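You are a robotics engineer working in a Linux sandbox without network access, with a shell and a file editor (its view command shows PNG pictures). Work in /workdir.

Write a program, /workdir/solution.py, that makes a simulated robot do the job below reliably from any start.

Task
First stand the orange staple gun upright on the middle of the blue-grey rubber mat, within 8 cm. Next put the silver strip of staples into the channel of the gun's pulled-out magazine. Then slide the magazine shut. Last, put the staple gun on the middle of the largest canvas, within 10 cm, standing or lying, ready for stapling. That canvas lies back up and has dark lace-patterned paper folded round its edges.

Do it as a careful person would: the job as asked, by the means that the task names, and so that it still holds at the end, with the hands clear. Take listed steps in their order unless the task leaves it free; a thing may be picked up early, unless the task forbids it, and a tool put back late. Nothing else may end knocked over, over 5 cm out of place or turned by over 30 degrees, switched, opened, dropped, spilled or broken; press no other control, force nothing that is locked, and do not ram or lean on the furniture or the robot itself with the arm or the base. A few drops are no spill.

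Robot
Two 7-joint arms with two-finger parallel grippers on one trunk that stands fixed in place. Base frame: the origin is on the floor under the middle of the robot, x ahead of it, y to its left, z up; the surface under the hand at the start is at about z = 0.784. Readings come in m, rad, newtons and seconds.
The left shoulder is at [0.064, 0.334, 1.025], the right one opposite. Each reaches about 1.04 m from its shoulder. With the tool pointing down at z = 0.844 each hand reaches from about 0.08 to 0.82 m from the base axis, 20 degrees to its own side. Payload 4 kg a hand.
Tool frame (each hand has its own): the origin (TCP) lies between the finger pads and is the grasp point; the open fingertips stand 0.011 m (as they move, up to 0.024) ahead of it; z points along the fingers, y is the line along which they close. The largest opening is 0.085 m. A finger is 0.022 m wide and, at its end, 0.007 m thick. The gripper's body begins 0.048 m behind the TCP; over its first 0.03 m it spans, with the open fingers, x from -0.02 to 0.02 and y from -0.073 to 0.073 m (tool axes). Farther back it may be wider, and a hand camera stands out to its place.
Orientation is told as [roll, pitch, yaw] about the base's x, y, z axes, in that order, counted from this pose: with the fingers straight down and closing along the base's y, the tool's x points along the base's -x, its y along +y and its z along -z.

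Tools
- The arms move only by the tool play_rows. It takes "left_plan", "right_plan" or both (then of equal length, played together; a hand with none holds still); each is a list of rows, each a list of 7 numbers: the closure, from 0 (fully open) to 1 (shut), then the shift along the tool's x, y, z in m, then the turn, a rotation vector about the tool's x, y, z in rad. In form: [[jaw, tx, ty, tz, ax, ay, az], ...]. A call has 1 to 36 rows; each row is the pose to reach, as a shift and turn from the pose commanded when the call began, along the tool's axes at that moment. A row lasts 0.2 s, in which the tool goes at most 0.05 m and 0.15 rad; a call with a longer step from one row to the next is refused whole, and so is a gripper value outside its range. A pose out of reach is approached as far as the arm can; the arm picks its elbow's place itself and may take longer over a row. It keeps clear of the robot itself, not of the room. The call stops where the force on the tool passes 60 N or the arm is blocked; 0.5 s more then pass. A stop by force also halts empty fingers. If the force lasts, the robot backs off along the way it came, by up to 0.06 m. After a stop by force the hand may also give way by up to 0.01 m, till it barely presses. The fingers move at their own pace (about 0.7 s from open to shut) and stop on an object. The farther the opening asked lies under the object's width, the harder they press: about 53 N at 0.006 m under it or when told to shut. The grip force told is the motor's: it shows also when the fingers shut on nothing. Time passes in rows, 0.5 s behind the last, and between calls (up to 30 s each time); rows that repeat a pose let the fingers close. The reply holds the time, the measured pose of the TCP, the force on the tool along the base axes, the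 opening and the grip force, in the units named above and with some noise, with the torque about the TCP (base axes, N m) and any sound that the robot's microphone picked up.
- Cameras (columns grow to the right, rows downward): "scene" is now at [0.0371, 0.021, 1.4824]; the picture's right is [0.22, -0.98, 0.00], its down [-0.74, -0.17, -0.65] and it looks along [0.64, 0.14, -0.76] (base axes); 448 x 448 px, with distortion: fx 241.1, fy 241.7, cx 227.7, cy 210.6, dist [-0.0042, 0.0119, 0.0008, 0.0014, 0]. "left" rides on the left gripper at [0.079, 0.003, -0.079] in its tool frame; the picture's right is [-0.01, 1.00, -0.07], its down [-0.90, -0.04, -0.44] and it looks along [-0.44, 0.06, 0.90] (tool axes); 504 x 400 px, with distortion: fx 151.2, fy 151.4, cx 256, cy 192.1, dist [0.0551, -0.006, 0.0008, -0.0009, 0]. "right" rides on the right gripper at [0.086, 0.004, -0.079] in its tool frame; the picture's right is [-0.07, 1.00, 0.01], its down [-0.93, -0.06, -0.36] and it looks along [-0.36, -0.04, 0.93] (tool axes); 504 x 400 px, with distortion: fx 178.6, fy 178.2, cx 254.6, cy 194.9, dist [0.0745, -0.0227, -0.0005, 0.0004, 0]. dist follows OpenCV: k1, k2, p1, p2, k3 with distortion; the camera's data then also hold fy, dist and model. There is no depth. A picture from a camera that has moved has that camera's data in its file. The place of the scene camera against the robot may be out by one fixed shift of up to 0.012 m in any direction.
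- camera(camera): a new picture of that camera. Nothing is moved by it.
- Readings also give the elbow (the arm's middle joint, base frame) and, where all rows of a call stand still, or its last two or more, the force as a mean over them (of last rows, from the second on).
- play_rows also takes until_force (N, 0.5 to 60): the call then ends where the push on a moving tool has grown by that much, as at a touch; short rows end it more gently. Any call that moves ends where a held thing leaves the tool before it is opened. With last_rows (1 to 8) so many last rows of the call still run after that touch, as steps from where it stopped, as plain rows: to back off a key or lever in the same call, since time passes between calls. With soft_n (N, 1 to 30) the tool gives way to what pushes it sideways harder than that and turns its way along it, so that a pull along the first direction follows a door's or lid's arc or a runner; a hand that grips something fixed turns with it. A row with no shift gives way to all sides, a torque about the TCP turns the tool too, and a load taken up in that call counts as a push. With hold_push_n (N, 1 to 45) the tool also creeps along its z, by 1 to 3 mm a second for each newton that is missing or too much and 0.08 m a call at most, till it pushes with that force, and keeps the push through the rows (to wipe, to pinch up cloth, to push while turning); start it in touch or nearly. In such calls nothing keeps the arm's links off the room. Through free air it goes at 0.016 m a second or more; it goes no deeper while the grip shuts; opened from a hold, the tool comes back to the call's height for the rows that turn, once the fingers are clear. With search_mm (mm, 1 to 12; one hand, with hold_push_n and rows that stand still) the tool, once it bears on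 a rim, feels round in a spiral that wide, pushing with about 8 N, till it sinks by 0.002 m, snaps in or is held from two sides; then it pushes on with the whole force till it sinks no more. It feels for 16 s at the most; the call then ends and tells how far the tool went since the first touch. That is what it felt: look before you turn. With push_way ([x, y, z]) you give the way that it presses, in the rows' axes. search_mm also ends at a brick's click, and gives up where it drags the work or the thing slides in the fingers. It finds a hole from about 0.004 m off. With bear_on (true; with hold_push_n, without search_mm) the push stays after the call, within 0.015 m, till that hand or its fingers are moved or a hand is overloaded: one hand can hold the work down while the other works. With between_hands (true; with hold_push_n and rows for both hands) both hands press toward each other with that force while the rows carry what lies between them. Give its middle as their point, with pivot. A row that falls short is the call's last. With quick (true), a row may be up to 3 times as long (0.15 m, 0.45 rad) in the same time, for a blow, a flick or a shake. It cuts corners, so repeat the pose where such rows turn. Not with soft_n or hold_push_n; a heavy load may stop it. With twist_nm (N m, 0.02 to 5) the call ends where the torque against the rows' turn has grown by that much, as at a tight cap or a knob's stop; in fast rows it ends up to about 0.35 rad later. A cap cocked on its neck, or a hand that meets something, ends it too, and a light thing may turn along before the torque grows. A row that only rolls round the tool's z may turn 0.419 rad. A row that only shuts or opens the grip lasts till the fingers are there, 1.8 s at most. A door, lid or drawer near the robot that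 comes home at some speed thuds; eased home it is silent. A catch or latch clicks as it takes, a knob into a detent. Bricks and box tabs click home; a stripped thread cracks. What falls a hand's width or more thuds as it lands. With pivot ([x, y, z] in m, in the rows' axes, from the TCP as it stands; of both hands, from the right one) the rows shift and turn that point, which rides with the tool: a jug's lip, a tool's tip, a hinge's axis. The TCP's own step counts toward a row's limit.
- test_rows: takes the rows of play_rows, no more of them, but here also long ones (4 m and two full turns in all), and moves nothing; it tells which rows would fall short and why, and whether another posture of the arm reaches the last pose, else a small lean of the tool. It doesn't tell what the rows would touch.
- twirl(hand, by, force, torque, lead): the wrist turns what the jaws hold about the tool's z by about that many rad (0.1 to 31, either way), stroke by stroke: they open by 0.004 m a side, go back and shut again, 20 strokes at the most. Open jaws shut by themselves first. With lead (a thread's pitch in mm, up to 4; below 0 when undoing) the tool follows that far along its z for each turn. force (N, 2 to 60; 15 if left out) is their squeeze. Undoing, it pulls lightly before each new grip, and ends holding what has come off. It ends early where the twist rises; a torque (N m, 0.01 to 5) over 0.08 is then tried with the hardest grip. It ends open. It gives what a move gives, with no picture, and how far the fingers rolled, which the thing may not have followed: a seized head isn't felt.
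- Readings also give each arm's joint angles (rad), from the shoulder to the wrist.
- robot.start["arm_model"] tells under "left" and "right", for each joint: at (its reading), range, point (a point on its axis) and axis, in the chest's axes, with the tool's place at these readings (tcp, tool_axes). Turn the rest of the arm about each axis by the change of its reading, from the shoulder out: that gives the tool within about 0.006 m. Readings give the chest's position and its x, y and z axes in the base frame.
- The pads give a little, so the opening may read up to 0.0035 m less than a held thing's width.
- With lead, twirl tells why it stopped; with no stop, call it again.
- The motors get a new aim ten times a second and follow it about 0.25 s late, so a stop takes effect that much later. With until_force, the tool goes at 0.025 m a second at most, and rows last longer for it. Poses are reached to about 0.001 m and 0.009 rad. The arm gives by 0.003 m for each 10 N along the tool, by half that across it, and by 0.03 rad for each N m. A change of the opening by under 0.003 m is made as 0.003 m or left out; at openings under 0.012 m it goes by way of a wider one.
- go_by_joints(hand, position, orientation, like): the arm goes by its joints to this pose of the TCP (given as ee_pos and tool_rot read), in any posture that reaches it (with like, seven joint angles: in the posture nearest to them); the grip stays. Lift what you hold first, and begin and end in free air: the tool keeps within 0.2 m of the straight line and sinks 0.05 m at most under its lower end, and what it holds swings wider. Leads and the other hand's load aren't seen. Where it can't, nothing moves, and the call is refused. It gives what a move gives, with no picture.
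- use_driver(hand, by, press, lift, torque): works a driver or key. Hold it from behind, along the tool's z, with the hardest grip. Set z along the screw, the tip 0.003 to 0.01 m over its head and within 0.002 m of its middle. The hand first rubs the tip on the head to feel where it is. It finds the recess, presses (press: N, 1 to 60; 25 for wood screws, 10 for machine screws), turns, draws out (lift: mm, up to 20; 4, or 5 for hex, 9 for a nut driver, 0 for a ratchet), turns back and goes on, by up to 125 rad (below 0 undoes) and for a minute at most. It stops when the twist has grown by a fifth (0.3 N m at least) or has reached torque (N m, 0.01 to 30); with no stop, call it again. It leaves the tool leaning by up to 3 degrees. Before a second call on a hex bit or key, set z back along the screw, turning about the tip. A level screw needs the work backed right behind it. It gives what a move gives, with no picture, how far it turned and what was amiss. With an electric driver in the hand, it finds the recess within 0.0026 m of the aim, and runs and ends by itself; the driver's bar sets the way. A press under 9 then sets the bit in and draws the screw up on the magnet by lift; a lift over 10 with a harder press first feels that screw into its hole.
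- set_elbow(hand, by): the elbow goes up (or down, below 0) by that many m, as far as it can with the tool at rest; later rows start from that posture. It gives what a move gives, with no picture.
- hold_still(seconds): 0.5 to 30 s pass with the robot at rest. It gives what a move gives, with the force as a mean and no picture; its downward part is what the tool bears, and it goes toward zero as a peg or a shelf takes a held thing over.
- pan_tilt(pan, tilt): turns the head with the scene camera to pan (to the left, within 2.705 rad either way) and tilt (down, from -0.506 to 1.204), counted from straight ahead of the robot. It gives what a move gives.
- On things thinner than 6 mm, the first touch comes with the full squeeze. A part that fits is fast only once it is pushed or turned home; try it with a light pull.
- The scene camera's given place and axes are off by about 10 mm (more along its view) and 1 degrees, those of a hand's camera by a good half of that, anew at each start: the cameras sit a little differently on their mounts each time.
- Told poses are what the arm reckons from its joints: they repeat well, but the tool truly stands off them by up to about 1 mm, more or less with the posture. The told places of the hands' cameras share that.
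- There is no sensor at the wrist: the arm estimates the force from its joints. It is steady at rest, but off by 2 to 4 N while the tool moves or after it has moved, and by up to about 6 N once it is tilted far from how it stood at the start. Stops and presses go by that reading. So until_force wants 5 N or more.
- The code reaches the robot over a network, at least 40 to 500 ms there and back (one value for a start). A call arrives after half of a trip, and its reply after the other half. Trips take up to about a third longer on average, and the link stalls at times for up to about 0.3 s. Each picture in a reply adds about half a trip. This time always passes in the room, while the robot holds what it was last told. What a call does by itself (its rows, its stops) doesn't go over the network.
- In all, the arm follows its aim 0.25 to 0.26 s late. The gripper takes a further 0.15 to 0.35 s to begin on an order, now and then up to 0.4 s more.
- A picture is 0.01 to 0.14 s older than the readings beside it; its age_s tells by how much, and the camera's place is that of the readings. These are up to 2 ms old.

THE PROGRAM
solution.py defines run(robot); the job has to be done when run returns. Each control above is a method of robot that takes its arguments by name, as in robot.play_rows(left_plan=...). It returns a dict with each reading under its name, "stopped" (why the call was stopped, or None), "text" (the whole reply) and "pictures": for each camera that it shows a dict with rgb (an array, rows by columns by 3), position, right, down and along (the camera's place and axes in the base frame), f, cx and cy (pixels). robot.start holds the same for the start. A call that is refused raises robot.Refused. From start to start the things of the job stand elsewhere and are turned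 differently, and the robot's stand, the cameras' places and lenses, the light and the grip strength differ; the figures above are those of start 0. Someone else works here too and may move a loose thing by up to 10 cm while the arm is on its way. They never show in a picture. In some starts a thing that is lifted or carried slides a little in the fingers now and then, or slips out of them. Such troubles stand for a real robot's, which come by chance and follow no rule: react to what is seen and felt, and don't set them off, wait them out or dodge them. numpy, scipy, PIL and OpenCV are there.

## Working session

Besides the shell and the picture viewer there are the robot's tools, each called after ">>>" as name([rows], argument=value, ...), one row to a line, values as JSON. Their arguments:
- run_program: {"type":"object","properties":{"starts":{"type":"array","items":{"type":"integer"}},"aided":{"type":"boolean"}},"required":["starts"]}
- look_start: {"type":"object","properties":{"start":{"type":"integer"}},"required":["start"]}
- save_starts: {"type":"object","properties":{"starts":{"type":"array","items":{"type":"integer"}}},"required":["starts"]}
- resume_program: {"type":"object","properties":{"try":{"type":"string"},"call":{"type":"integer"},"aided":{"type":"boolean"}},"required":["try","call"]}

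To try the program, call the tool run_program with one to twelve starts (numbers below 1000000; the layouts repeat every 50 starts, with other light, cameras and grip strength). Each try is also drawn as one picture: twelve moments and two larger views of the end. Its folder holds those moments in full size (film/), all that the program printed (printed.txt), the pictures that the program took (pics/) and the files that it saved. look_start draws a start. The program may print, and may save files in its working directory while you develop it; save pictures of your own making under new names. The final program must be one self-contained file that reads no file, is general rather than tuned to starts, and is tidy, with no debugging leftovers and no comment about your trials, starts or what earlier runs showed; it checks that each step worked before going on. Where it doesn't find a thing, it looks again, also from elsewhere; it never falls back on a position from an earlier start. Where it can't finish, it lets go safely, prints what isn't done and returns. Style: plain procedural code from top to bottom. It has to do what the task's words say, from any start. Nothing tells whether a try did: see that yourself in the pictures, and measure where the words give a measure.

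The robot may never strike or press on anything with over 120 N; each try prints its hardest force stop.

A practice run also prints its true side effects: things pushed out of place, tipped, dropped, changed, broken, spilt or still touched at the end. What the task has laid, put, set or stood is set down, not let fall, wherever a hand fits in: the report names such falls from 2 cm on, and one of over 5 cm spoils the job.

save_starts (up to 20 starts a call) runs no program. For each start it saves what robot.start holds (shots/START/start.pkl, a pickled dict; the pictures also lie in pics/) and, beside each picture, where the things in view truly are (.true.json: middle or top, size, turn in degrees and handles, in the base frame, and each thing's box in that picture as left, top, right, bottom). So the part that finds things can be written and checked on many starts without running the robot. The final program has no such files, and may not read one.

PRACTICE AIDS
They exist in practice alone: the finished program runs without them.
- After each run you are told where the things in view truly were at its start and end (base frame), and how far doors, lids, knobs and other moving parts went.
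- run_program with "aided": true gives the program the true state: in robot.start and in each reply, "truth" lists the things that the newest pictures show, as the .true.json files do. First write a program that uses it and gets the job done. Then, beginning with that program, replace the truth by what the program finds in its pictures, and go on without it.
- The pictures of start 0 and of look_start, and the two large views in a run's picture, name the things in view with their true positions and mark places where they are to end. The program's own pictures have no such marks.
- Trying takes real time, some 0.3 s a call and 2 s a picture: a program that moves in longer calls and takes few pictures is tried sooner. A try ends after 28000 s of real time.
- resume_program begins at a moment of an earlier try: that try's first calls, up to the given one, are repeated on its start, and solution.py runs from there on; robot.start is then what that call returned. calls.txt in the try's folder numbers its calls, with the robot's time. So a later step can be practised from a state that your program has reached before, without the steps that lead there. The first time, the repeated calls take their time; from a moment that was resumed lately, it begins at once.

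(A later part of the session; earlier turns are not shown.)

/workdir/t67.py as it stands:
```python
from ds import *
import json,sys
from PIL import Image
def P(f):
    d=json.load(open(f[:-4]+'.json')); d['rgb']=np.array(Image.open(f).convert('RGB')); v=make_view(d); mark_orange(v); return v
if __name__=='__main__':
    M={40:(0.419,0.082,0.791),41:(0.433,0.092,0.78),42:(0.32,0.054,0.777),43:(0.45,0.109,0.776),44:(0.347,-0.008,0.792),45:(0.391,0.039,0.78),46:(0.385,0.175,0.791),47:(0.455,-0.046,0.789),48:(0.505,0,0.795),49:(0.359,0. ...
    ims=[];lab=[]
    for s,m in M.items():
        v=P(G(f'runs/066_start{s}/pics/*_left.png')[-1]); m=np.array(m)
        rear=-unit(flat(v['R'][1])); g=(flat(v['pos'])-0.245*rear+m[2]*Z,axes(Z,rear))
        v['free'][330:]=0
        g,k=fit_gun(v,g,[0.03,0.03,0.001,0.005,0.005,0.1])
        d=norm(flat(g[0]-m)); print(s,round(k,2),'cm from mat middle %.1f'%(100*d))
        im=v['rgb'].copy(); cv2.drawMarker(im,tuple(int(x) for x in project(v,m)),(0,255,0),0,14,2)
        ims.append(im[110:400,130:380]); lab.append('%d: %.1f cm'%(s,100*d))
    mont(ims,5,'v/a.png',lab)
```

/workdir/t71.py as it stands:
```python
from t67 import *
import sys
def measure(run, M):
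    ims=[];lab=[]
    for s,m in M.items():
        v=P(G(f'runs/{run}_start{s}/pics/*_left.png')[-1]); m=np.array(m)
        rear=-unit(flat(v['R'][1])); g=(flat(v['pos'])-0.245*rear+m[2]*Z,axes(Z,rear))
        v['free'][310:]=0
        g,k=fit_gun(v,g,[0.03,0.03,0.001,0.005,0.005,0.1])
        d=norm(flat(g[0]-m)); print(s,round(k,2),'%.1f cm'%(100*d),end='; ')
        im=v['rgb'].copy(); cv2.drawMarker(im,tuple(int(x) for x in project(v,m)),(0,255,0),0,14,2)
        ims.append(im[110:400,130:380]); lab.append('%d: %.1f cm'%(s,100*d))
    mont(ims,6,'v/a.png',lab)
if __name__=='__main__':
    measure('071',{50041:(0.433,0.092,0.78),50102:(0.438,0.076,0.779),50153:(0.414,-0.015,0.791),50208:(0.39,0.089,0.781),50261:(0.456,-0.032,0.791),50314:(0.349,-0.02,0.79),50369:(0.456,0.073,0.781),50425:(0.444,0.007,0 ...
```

View /workdir/v/a.png

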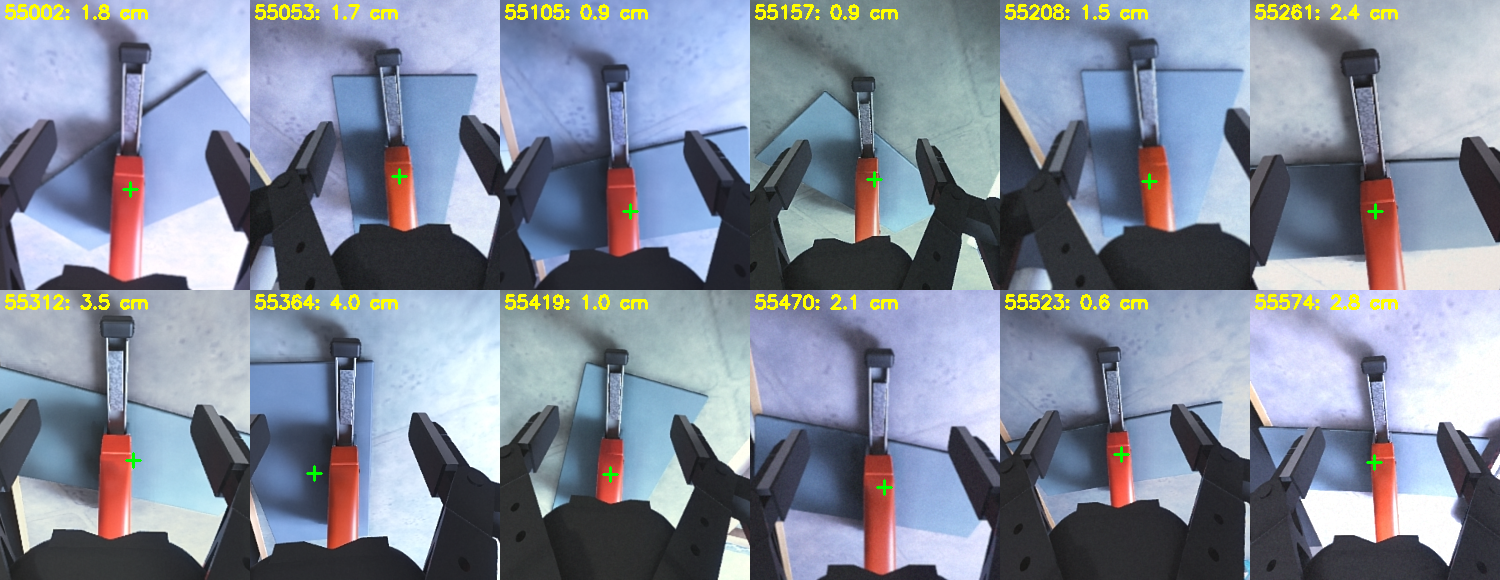

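>>> run_program(starts=[56025,56076,56128,56180,56231,56282,56334,56385,56438,56489,56540,56591])

```text
start 56025: the program ran to its end; ended at 354 s after 189 calls; force stops 0; side effects: none; picture: runs/079_start56025/film.png
truly, at the start (base frame, m): staple gun middle [0.526, -0.212, 0.799], turned 164.0 degrees; iron rest top [0.444, 0.008, 0.789], turned -105.0 degrees; strip of staples middle [0.351, 0.257, 0.788], turned 87.0 degrees; staple channel top [0.471, -0.065, 0.802], turned 164.0 degrees; staple magazine middle [0.476, -0.048, 0.802], slid to 0.095 (shut 0.0, open 0.095); large canvas middle [0.851, -0.022, 0.792], turned 9.0 degrees; staple gun lever middle [0.603, -0.206, 0.797], turned to -0.0 degrees (shut 0.0, open 27.0); silicone iron rest middle [0.444, 0.008, 0.787], turned -105.0 degrees; staple lifter middle [0.639, 0.511, 0.795], turned 50.0 degrees
truly, at the end (base frame, m): staple gun middle [0.82, -0.023, 0.845], turned -43.0 degrees; iron rest top [0.444, 0.007, 0.789], turned -105.0 degrees; strip of staples middle [13.352, -30.954, -99.992], turned -179.0 degrees; staple channel top [0.854, 0.015, 0.788], turned -43.0 degrees; staple magazine middle [0.866, 0.027, 0.793], slid to 0.0 (shut 0.0, open 0.095); large canvas middle [0.85, -0.022, 0.792], turned 9.0 degrees; staple box middle [0.587, 0.6, 0.794], turned -57.0 degrees; staple lifter middle [0.639, 0.511, 0.795], turned 50.0 degrees; pine offcut middle [0.545, 0.749, 0.794], turned -21.0 degrees; silicone iron rest middle [0.444, 0.007, 0.787], turned -105.0 degrees; small canvas middle [0.665, -0.623, 0.793], turned -87.0 degrees; teal dotted cotton middle [0.666, -0.624, 0.784], its own corners [[0.521, -0.494, 0.784], [0.536, -0.764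, 0.784], [0.807, -0.751, 0.784], [0.792, -0.481, 0.785]], 100% lying open
truly, parts that move: staple magazine slides from 0 (shut) to 95 (open) mm: 95 at the start, -0 to 95 on the way, 0 at the end; staple gun lever turns from 0 (shut) to 27 (open) degrees: -0 at the start, -0 to -0 on the way, -0 at the end

start 56076: the program ran to its end; ended at 332 s after 196 calls; force stops 0; side effects: none; picture: runs/079_start56076/film.png
truly, at the start (base frame, m): staple gun middle [0.507, -0.276, 0.797], turned -161.0 degrees; iron rest top [0.476, 0.062, 0.788], turned -86.0 degrees; strip of staples middle [0.32, 0.355, 0.787], turned 92.0 degrees; staple channel top [0.457, -0.128, 0.797], turned -161.0 degrees; staple magazine middle [0.462, -0.111, 0.797], slid to 0.095 (shut 0.0, open 0.095); large canvas middle [0.833, -0.022, 0.791], turned 170.0 degrees; silicone iron rest middle [0.476, 0.062, 0.786], turned -86.0 degrees; staple gun lever middle [0.584, -0.273, 0.796], turned to -0.0 degrees (shut 0.0, open 27.0)
truly, at the end (base frame, m): staple gun middle [0.823, -0.028, 0.844], turned -53.0 degrees; iron rest top [0.476, 0.062, 0.788], turned -86.0 degrees; strip of staples middle [12.438, -31.377, -99.993], turned -180.0 degrees; staple channel top [0.863, 0.003, 0.787], turned -53.0 degrees; staple magazine middle [0.877, 0.013, 0.792], slid to 0.0 (shut 0.0, open 0.095); large canvas middle [0.833, -0.022, 0.791], turned 170.0 degrees; staple box middle [0.578, 0.534, 0.793], turned -48.0 degrees; staple lifter middle [0.651, 0.434, 0.794], turned -8.0 degrees; pine offcut middle [0.605, 0.671, 0.793], turned -2.0 degrees; sanding block middle [0.614, 0.776, 0.798], turned -7.0 degrees
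truly, parts that move: staple magazine slides from 0 (shut) to 95 (open) mm: 95 at the start, -0 to 95 on the way, 0 at the end; staple gun lever turns from 0 (shut) to 27 (open) degrees: -0 at the start, -0 to -0 on the way, -0 at the end

start 56128: the program ran to its end; ended at 420 s after 194 calls; force stops 0; side effects: none; picture: runs/079_start56128/film.png
truly, at the start (base frame, m): staple gun middle [0.496, -0.232, 0.805], turned 139.0 degrees; iron rest top [0.461, -0.003, 0.793], turned -6.0 degrees; strip of staples middle [0.319, 0.143, 0.791], turned 30.0 degrees; staple channel top [0.445, -0.084, 0.811], turned 139.0 degrees; staple magazine middle [0.45, -0.067, 0.812], slid to 0.095 (shut 0.0, open 0.095); large canvas middle [0.747, 0.066, 0.796], turned 73.0 degrees; staple gun lever middle [0.573, -0.228, 0.802], turned to -0.0 degrees (shut 0.0, open 27.0); silicone iron rest middle [0.461, -0.003, 0.79], turned -6.0 degrees
truly, at the end (base frame, m): staple gun middle [0.739, 0.077, 0.848], turned -64.0 degrees; iron rest top [0.461, -0.003, 0.793], turned -6.0 degrees; strip of staples middle [11.704, -31.602, -99.989], turned 1.0 degrees; staple magazine middle [0.8, 0.107, 0.796], slid to 0.0 (shut 0.0, open 0.095); large canvas middle [0.747, 0.066, 0.796], turned 73.0 degrees; staple box middle [0.58, 0.578, 0.797], turned -131.0 degrees; staple lifter middle [0.648, 0.472, 0.798], turned -14.0 degrees; pine offcut middle [0.577, 0.679, 0.797], turned 3.0 degrees; silicone iron rest middle [0.461, -0.003, 0.79], turned -6.0 degrees; small canvas middle [0.611, -0.653, 0.796], turned -90.0 degrees; teal dotted cotton middle [0.612, -0.654, 0.788], its own corners [[0.474, -0.517, 0.788], [0.475, -0.787, 0.788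], [0.746, -0.788, 0.788], [0.745, -0.518, 0.788]], 100% lying open
truly, parts that move: staple magazine slides from 0 (shut) to 95 (open) mm: 95 at the start, -0 to 95 on the way, 0 at the end; staple gun lever turns from 0 (shut) to 27 (open) degrees: -0 at the start, -0 to -0 on the way, -0 at the end

start 56180: the program ran to its end; ended at 344 s after 189 calls; force stops 0; side effects: none; picture: runs/079_start56180/film.png
truly, at the start (base frame, m): staple gun middle [0.515, -0.335, 0.791], turned 160.0 degrees; iron rest top [0.489, -0.039, 0.782], turned 51.0 degrees; strip of staples middle [0.487, 0.339, 0.78], turned -45.0 degrees; staple channel top [0.47, -0.185, 0.794], turned 160.0 degrees; staple magazine middle [0.476, -0.169, 0.794], slid to 0.0949 (shut 0.0, open 0.095); large canvas middle [0.872, -0.085, 0.785], turned 79.0 degrees; silicone iron rest middle [0.489, -0.039, 0.779], turned 51.0 degrees; staple gun lever middle [0.592, -0.336, 0.789], turned to -0.0 degrees (shut 0.0, open 27.0)
truly, at the end (base frame, m): staple gun middle [0.861, -0.08, 0.837], turned -57.0 degrees; iron rest top [0.489, -0.039, 0.782], turned 51.0 degrees; strip of staples middle [11.166, -31.898, -100.0], turned -2.0 degrees; staple channel top [0.904, -0.052, 0.781], turned -57.0 degrees; staple magazine middle [0.919, -0.043, 0.785], slid to 0.0 (shut 0.0, open 0.095); large canvas middle [0.872, -0.085, 0.785], turned 79.0 degrees; staple box middle [0.618, 0.469, 0.786], turned -88.0 degrees; pine offcut middle [0.619, 0.603, 0.786], turned 1.0 degrees; silicone iron rest middle [0.489, -0.039, 0.779], turned 51.0 degrees; staple lifter middle [0.685, 0.364, 0.787], turned -19.0 degrees; sanding block middle [0.663, 0.711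, 0.791], turned -10.0 degrees
truly, parts that move: staple magazine slides from 0 (shut) to 95 (open) mm: 94.9 at the start, -0 to 94.9 on the way, 0 at the end; staple gun lever turns from 0 (shut) to 27 (open) degrees: -0 at the start, -0 to -0 on the way, -0 at the end

start 56231: the program ran to its end; ended at 406 s after 203 calls; force stops 0; side effects: none; picture: runs/079_start56231/film.png
truly, at the start (base frame, m): staple gun middle [0.529, -0.282, 0.785], turned -159.0 degrees; iron rest top [0.407, -0.007, 0.776], turned -17.0 degrees; strip of staples middle [0.478, 0.311, 0.775], turned -149.0 degrees; staple channel top [0.472, -0.136, 0.785], turned -159.0 degrees; staple magazine middle [0.476, -0.119, 0.785], slid to 0.095 (shut 0.0, open 0.095); large canvas middle [0.855, -0.074, 0.779], turned -176.0 degrees; staple gun lever middle [0.606, -0.275, 0.784], turned to -0.0 degrees (shut 0.0, open 27.0); silicone iron rest middle [0.407, -0.007, 0.774], turned -17.0 degrees; staple lifter middle [0.626, 0.427, 0.782], turned -2.0 degrees
truly, at the end (base frame, m): staple gun middle [0.842, -0.08, 0.832], turned -47.0 degrees; iron rest top [0.407, -0.007, 0.776], turned -17.0 degrees; strip of staples middle [13.969, -30.761, -100.005], turned -180.0 degrees; staple channel top [0.879, -0.045, 0.775], turned -47.0 degrees; staple magazine middle [0.892, -0.034, 0.78], slid to 0.0 (shut 0.0, open 0.095); large canvas middle [0.855, -0.074, 0.779], turned -176.0 degrees; staple box middle [0.58, 0.526, 0.781], turned -56.0 degrees; staple lifter middle [0.626, 0.427, 0.782], turned -2.0 degrees; pine offcut middle [0.587, 0.663, 0.781], turned 29.0 degrees; silicone iron rest middle [0.407, -0.007, 0.774], turned -17.0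 degrees; sanding block middle [0.585, 0.774, 0.786], turned -4.0 degrees
truly, parts that move: staple magazine slides from 0 (shut) to 95 (open) mm: 95 at the start, 0 to 95 on the way, 0 at the end; staple gun lever turns from 0 (shut) to 27 (open) degrees: -0 at the start, -0 to -0 on the way, -0 at the end
Setback while standing the gun on the mat: the gun is no longer where it was seen

start 56282: the program ran to its end; ended at 370 s after 191 calls; force stops 0; side effects: none; picture: runs/079_start56282/film.png
truly, at the start (base frame, m): staple gun middle [0.506, -0.293, 0.784], turned -160.0 degrees; iron rest top [0.404, 0.056, 0.776], turned 106.0 degrees; strip of staples middle [0.473, 0.402, 0.774], turned 74.0 degrees; staple channel top [0.452, -0.146, 0.784], turned -160.0 degrees; staple magazine middle [0.457, -0.13, 0.784], slid to 0.095 (shut 0.0, open 0.095); large canvas middle [0.898, -0.009, 0.779], turned 81.0 degrees; silicone iron rest middle [0.404, 0.056, 0.773], turned 106.0 degrees; staple gun lever middle [0.583, -0.289, 0.784], turned to -0.0 degrees (shut 0.0, open 27.0); staple lifter middle [0.627, 0.411, 0.781], turned 9.0 degrees; claw hammer middle [0.684, 0.276, 0.784], turned 12.0 degrees
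truly, at the end (base frame, m): staple gun middle [0.891, -0.007, 0.831], turned -53.0 degrees; iron rest top [0.403, 0.056, 0.776], turned 106.0 degrees; strip of staples middle [13.149, -31.112, -100.006], turned -180.0 degrees; staple channel top [0.931, 0.023, 0.775], turned -53.0 degrees; staple magazine middle [0.945, 0.033, 0.779], slid to 0.0 (shut 0.0, open 0.095); large canvas middle [0.898, -0.009, 0.779], turned 81.0 degrees; staple box middle [0.551, 0.514, 0.78], turned -120.0 degrees; pine offcut middle [0.537, 0.656, 0.78], turned -15.0 degrees; staple lifter middle [0.627, 0.411, 0.781], turned 9.0 degrees; sanding block middle [0.588, 0.76, 0.785], turned -6.0 degrees
truly, parts that move: staple magazine slides from 0 (shut) to 95 (open) mm: 95 at the start, 0 to 95 on the way, 0 at the end; staple gun lever turns from 0 (shut) to 27 (open) degrees: -0 at the start, -0 to -0 on the way, -0 at the end

start 56334: the program ran to its end; ended at 426 s after 189 calls; force stops 0; side effects: none; picture: runs/079_start56334/film.png
truly, at the start (base frame, m): staple gun middle [0.508, -0.21, 0.789], turned -156.0 degrees; iron rest top [0.377, 0.165, 0.781], turned -84.0 degrees; strip of staples middle [0.448, 0.44, 0.779], turned -8.0 degrees; staple channel top [0.445, -0.067, 0.789], turned -156.0 degrees; staple magazine middle [0.449, -0.05, 0.789], slid to 0.095 (shut 0.0, open 0.095); large canvas middle [0.785, 0.075, 0.784], turned -46.0 degrees; silicone iron rest middle [0.377, 0.165, 0.778], turned -84.0 degrees; staple gun lever middle [0.584, -0.201, 0.789], turned to -0.0 degrees (shut 0.0, open 27.0)
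truly, at the end (base frame, m): staple gun middle [0.787, 0.07, 0.836], turned -81.0 degrees; iron rest top [0.377, 0.165, 0.781], turned -84.0 degrees; strip of staples middle [15.066, -30.172, -100.001], turned -1.0 degrees; staple magazine middle [0.854, 0.081, 0.785], slid to 0.0 (shut 0.0, open 0.095); large canvas middle [0.785, 0.075, 0.784], turned -46.0 degrees; staple lifter middle [0.594, 0.511, 0.787], turned -1.0 degrees; staple box middle [0.529, 0.603, 0.785], turned -52.0 degrees; pine offcut middle [0.521, 0.737, 0.785], turned -12.0 degrees; silicone iron rest middle [0.377, 0.165, 0.778], turned -84.0 degrees; small canvas middle [0.672, -0.613, 0.784], turned -83.0 degrees; sanding block middle [0.524, 0.847, 0.79], turned -2.0 degrees; teal dotted cotton middle [0.673, -0.613, 0.776], its own corners [[0.521, -0.492, 0.776], [0.551, -0.761, 0.776], [0.821, -0.732, 0.776], [0.791, -0.464, 0.776]], 100% lying open
truly, parts that move: staple magazine slides from 0 (shut) to 95 (open) mm: 95 at the start, -0 to 95 on the way, 0 at the end; staple gun lever turns from 0 (shut) to 27 (open) degrees: -0 at the start, -0 to -0 on the way, -0 at the end

start 56385: the program ran to its end; ended at 341 s after 192 calls; force stops 0; side effects: none; picture: runs/079_start56385/film.png
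truly, at the start (base frame, m): staple gun middle [0.549, -0.225, 0.791], turned 165.0 degrees; iron rest top [0.408, -0.007, 0.781], turned -94.0 degrees; strip of staples middle [0.594, 0.223, 0.78], turned 47.0 degrees; staple channel top [0.493, -0.079, 0.794], turned 165.0 degrees; staple magazine middle [0.498, -0.062, 0.794], slid to 0.0949 (shut 0.0, open 0.095); large canvas middle [0.883, 0.085, 0.784], turned -20.0 degrees; silicone iron rest middle [0.408, -0.007, 0.779], turned -94.0 degrees; staple gun lever middle [0.626, -0.22, 0.789], turned to -0.0 degrees (shut 0.0, open 27.0)
truly, at the end (base frame, m): staple gun middle [0.889, 0.087, 0.837], turned -68.0 degrees; iron rest top [0.408, -0.007, 0.781], turned -94.0 degrees; strip of staples middle [13.651, -30.851, -100.0], turned 2.0 degrees; staple magazine middle [0.952, 0.112, 0.785], slid to 0.0 (shut 0.0, open 0.095); large canvas middle [0.884, 0.085, 0.784], turned -20.0 degrees; staple box middle [0.584, 0.588, 0.786], turned -72.0 degrees; staple lifter middle [0.657, 0.489, 0.787], turned -6.0 degrees; pine offcut middle [0.567, 0.737, 0.786], turned -51.0 degrees; silicone iron rest middle [0.408, -0.007, 0.779], turned -94.0 degrees
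truly, parts that move: staple magazine slides from 0 (shut) to 95 (open) mm: 94.9 at the start, -0 to 95 on the way, 0 at the end; staple gun lever turns from 0 (shut) to 27 (open) degrees: -0 at the start, -0 to -0 on the way, -0 at the end

start 56438: the program ran to its end; ended at 378 s after 185 calls; force stops 0; side effects: none; picture: runs/079_start56438/film.png
truly, at the start (base frame, m): staple gun middle [0.497, -0.215, 0.8], turned -166.0 degrees; iron rest top [0.454, 0.108, 0.791], turned -107.0 degrees; strip of staples middle [0.513, 0.291, 0.79], turned -170.0 degrees; staple channel top [0.458, -0.064, 0.8], turned -166.0 degrees; staple magazine middle [0.464, -0.048, 0.8], slid to 0.095 (shut 0.0, open 0.095); large canvas middle [0.924, 0.024, 0.794], turned -10.0 degrees; staple gun lever middle [0.574, -0.218, 0.799], turned to -0.0 degrees (shut 0.0, open 27.0); silicone iron rest middle [0.454, 0.108, 0.789], turned -107.0 degrees
truly, at the end (base frame, m): staple gun middle [0.926, 0.028, 0.847], turned -57.0 degrees; iron rest top [0.454, 0.109, 0.791], turned -107.0 degrees; strip of staples middle [10.16, -32.095, -99.99], turned -180.0 degrees; staple channel top [0.969, 0.056, 0.79], turned -57.0 degrees; staple magazine middle [0.983, 0.065, 0.795], slid to 0.0 (shut 0.0, open 0.095); large canvas middle [0.924, 0.024, 0.794], turned -10.0 degrees; staple lifter middle [0.686, 0.472, 0.797], turned 5.0 degrees; staple box middle [0.638, 0.586, 0.796], turned -68.0 degrees; small canvas middle [0.597, -0.639, 0.795], turned -92.0 degrees; teal dotted cotton middle [0.597, -0.64, 0.786], its own corners [[0.466, -0.496, 0.786], [0.454, -0.766, 0.786], [0.725, -0.781, 0.786], [0.737, -0.51, 0.787]], 100% lying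 open; pine offcut middle [0.622, 0.722, 0.796], turned -21.0 degrees
truly, parts that move: staple magazine slides from 0 (shut) to 95 (open) mm: 95 at the start, 0 to 95 on the way, 0 at the end; staple gun lever turns from 0 (shut) to 27 (open) degrees: -0 at the start, -0 to -0 on the way, -0 at the end

start 56489: the program ran to its end; ended at 335 s after 195 calls; force stops 0; side effects: none; picture: runs/079_start56489/film.png
truly, at the start (base frame, m): staple gun middle [0.586, -0.347, 0.792], turned -153.0 degrees; iron rest top [0.405, -0.041, 0.783], turned -175.0 degrees; strip of staples middle [0.322, 0.334, 0.782], turned 149.0 degrees; staple channel top [0.514, -0.208, 0.792], turned -153.0 degrees; staple magazine middle [0.517, -0.191, 0.792], slid to 0.095 (shut 0.0, open 0.095); large canvas middle [0.872, 0.028, 0.786], turned -163.0 degrees; silicone iron rest middle [0.405, -0.041, 0.781], turned -175.0 degrees; staple lifter middle [0.618, 0.376, 0.789], turned 0.0 degrees; staple gun lever middle [0.662, -0.333, 0.792], turned to -0.0 degrees (shut 0.0, open 27.0); staple box middle [0.555, 0.456, 0.788], turned -103.0 degrees
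truly, at the end (base frame, m): staple gun middle [0.861, 0.021, 0.839], turned -41.0 degrees; iron rest top [0.405, -0.041, 0.783], turned -175.0 degrees; strip of staples middle [16.887, -29.397, -99.998], turned 179.0 degrees; staple channel top [0.895, 0.06, 0.783], turned -41.0 degrees; staple magazine middle [0.906, 0.072, 0.787], slid to 0.0 (shut 0.0, open 0.095); large canvas middle [0.872, 0.028, 0.786], turned -163.0 degrees; pine offcut middle [0.537, 0.592, 0.788], turned 43.0 degrees; staple box middle [0.555, 0.456, 0.788], turned -103.0 degrees; sanding block middle [0.539, 0.709, 0.793], turned 1.0 degrees; staple lifter middle [0.618, 0.376, 0.789], turned 0.0 degrees; silicone iron rest middle [0.405, -0.041, 0.781], turned -175.0 degrees
truly, parts that move: staple magazine slides from 0 (shut) to 95 (open) mm: 95 at the start, -0 to 95 on the way, 0 at the end; staple gun lever turns from 0 (shut) to 27 (open) degrees: -0 at the start, -0 to -0 on the way, -0 at the end

start 56540: the program ran to its end; ended at 333 s after 185 calls; force stops 0; side effects: none; picture: runs/079_start56540/film.png
truly, at the start (base frame, m): staple gun middle [0.534, -0.222, 0.799], turned -156.0 degrees; iron rest top [0.419, 0.082, 0.791], turned 72.0 degrees; strip of staples middle [0.613, 0.275, 0.789], turned 109.0 degrees; staple channel top [0.468, -0.08, 0.799], turned -156.0 degrees; staple magazine middle [0.472, -0.062, 0.799], slid to 0.095 (shut 0.0, open 0.095); large canvas middle [0.782, 0.074, 0.794], turned 0.0 degrees; silicone iron rest middle [0.419, 0.082, 0.788], turned 72.0 degrees; staple gun lever middle [0.61, -0.211, 0.799], turned to -0.0 degrees (shut 0.0, open 27.0); staple lifter middle [0.598, 0.499, 0.796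], turned -3.0 degrees; black lace paper middle [0.784, 0.076, 0.79], its own corners [[0.646, -0.078, 0.802], [0.934, -0.07, 0.807], [0.937, 0.226, 0.786], [0.649, 0.228, 0.804]], 86% lying open
truly, at the end (base frame, m): staple gun middle [0.782, 0.073, 0.846], turned -46.0 degrees; iron rest top [0.419, 0.082, 0.791], turned 72.0 degrees; strip of staples middle [15.509, -29.977, -99.991], turned -180.0 degrees; staple channel top [0.819, 0.108, 0.79], turned -46.0 degrees; staple magazine middle [0.831, 0.12, 0.794], slid to 0.0 (shut 0.0, open 0.095); large canvas middle [0.782, 0.074, 0.794], turned 0.0 degrees; staple lifter middle [0.598, 0.499, 0.796], turned -3.0 degrees; staple box middle [0.539, 0.593, 0.795], turned -105.0 degrees; pine offcut middle [0.482, 0.745, 0.795], turned -9.0 degrees; sanding block middle [0.535, 0.835, 0.8], turned -2.0 degrees; pencil middle [0.715, 0.539, 0.789], turned -9.0 degrees
truly, parts that move: staple magazine slides from 0 (shut) to 95 (open) mm: 95 at the start, -0 to 95 on the way, 0 at the end; staple gun lever turns from 0 (shut) to 27 (open) degrees: -0 at the start, -0 to -0 on the way, -0 at the end

start 56591: the program ran to its end; ended at 475 s after 265 calls; force stops 0; side effects: none; picture: runs/079_start56591/film.png
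truly, at the start (base frame, m): staple gun middle [0.555, -0.215, 0.789], turned 167.0 degrees; iron rest top [0.433, 0.092, 0.78], turned -171.0 degrees; strip of staples middle [0.437, 0.5, 0.778], turned -142.0 degrees; staple channel top [0.493, -0.072, 0.792], turned 167.0 degrees; staple magazine middle [0.497, -0.055, 0.792], slid to 0.0949 (shut 0.0, open 0.095); large canvas middle [0.839, 0.082, 0.783], turned -48.0 degrees; silicone iron rest middle [0.433, 0.092, 0.777], turned -171.0 degrees; staple gun lever middle [0.632, -0.206, 0.787], turned to -0.0 degrees (shut 0.0, open 27.0); staple lifter middle [0.641, 0.495, 0.785], turned -10.0 degrees; staple box middle [0.556, 0.592, 0.784], turned -83.0 degrees
truly, at the end (base frame, m): staple gun middle [0.842, 0.074, 0.835], turned -82.0 degrees; iron rest top [0.428, 0.091, 0.78], turned -171.0 degrees; strip of staples middle [14.901, -30.278, -100.002], turned 179.0 degrees; staple magazine middle [0.91, 0.084, 0.783], slid to 0.0 (shut 0.0, open 0.095); large canvas middle [0.84, 0.082, 0.783], turned -48.0 degrees; staple box middle [0.556, 0.592, 0.784], turned -83.0 degrees; staple lifter middle [0.641, 0.495, 0.785], turned -10.0 degrees; pine offcut middle [0.508, 0.734, 0.784], turned -57.0 degrees
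truly, parts that move: staple magazine slides from 0 (shut) to 95 (open) mm: 94.9 at the start, -0 to 95 on the way, 0 at the end; staple gun lever turns from 0 (shut) to 27 (open) degrees: -0 at the start, -0 to -0 on the way, -0 at the end
Setback while standing the gun on the mat: the right hand lost its hold
```

```bash
cd /workdir && python3 -c "
from t71 import measure
measure('079',{56025:(0.444,0.008,0.789),56076:(0.476,0.062,0.788),56128:(0.461,-0.003,0.793),56180:(0.489,-0.039,0.782),56231:(0.407,-0.007,0.776),56282:(0.404,0.056,0.776),56334:(0.377,0.165,0.781),56385:(0.408,-0.007,0.781),56438:(0.454,0.108,0.791),56489:(0.405,-0.041,0.783),56540:(0.419,0.082,0.791),56591:(0.428,0.091,0.78)})"
```

```text
56025 0.72 1.5 cm; 56076 0.86 2.3 cm; 56128 0.82 1.8 cm; 56180 0.56 1.7 cm; 56231 0.69 1.5 cm; 56282 0.73 2.1 cm; 56334 0.48 1.5 cm; 56385 0.58 0.3 cm; 56438 0.71 1.2 cm; 56489 0.87 2.5 cm; 56540 0.91 3.4 cm; 56591 0.84 1.6 cm; 
```

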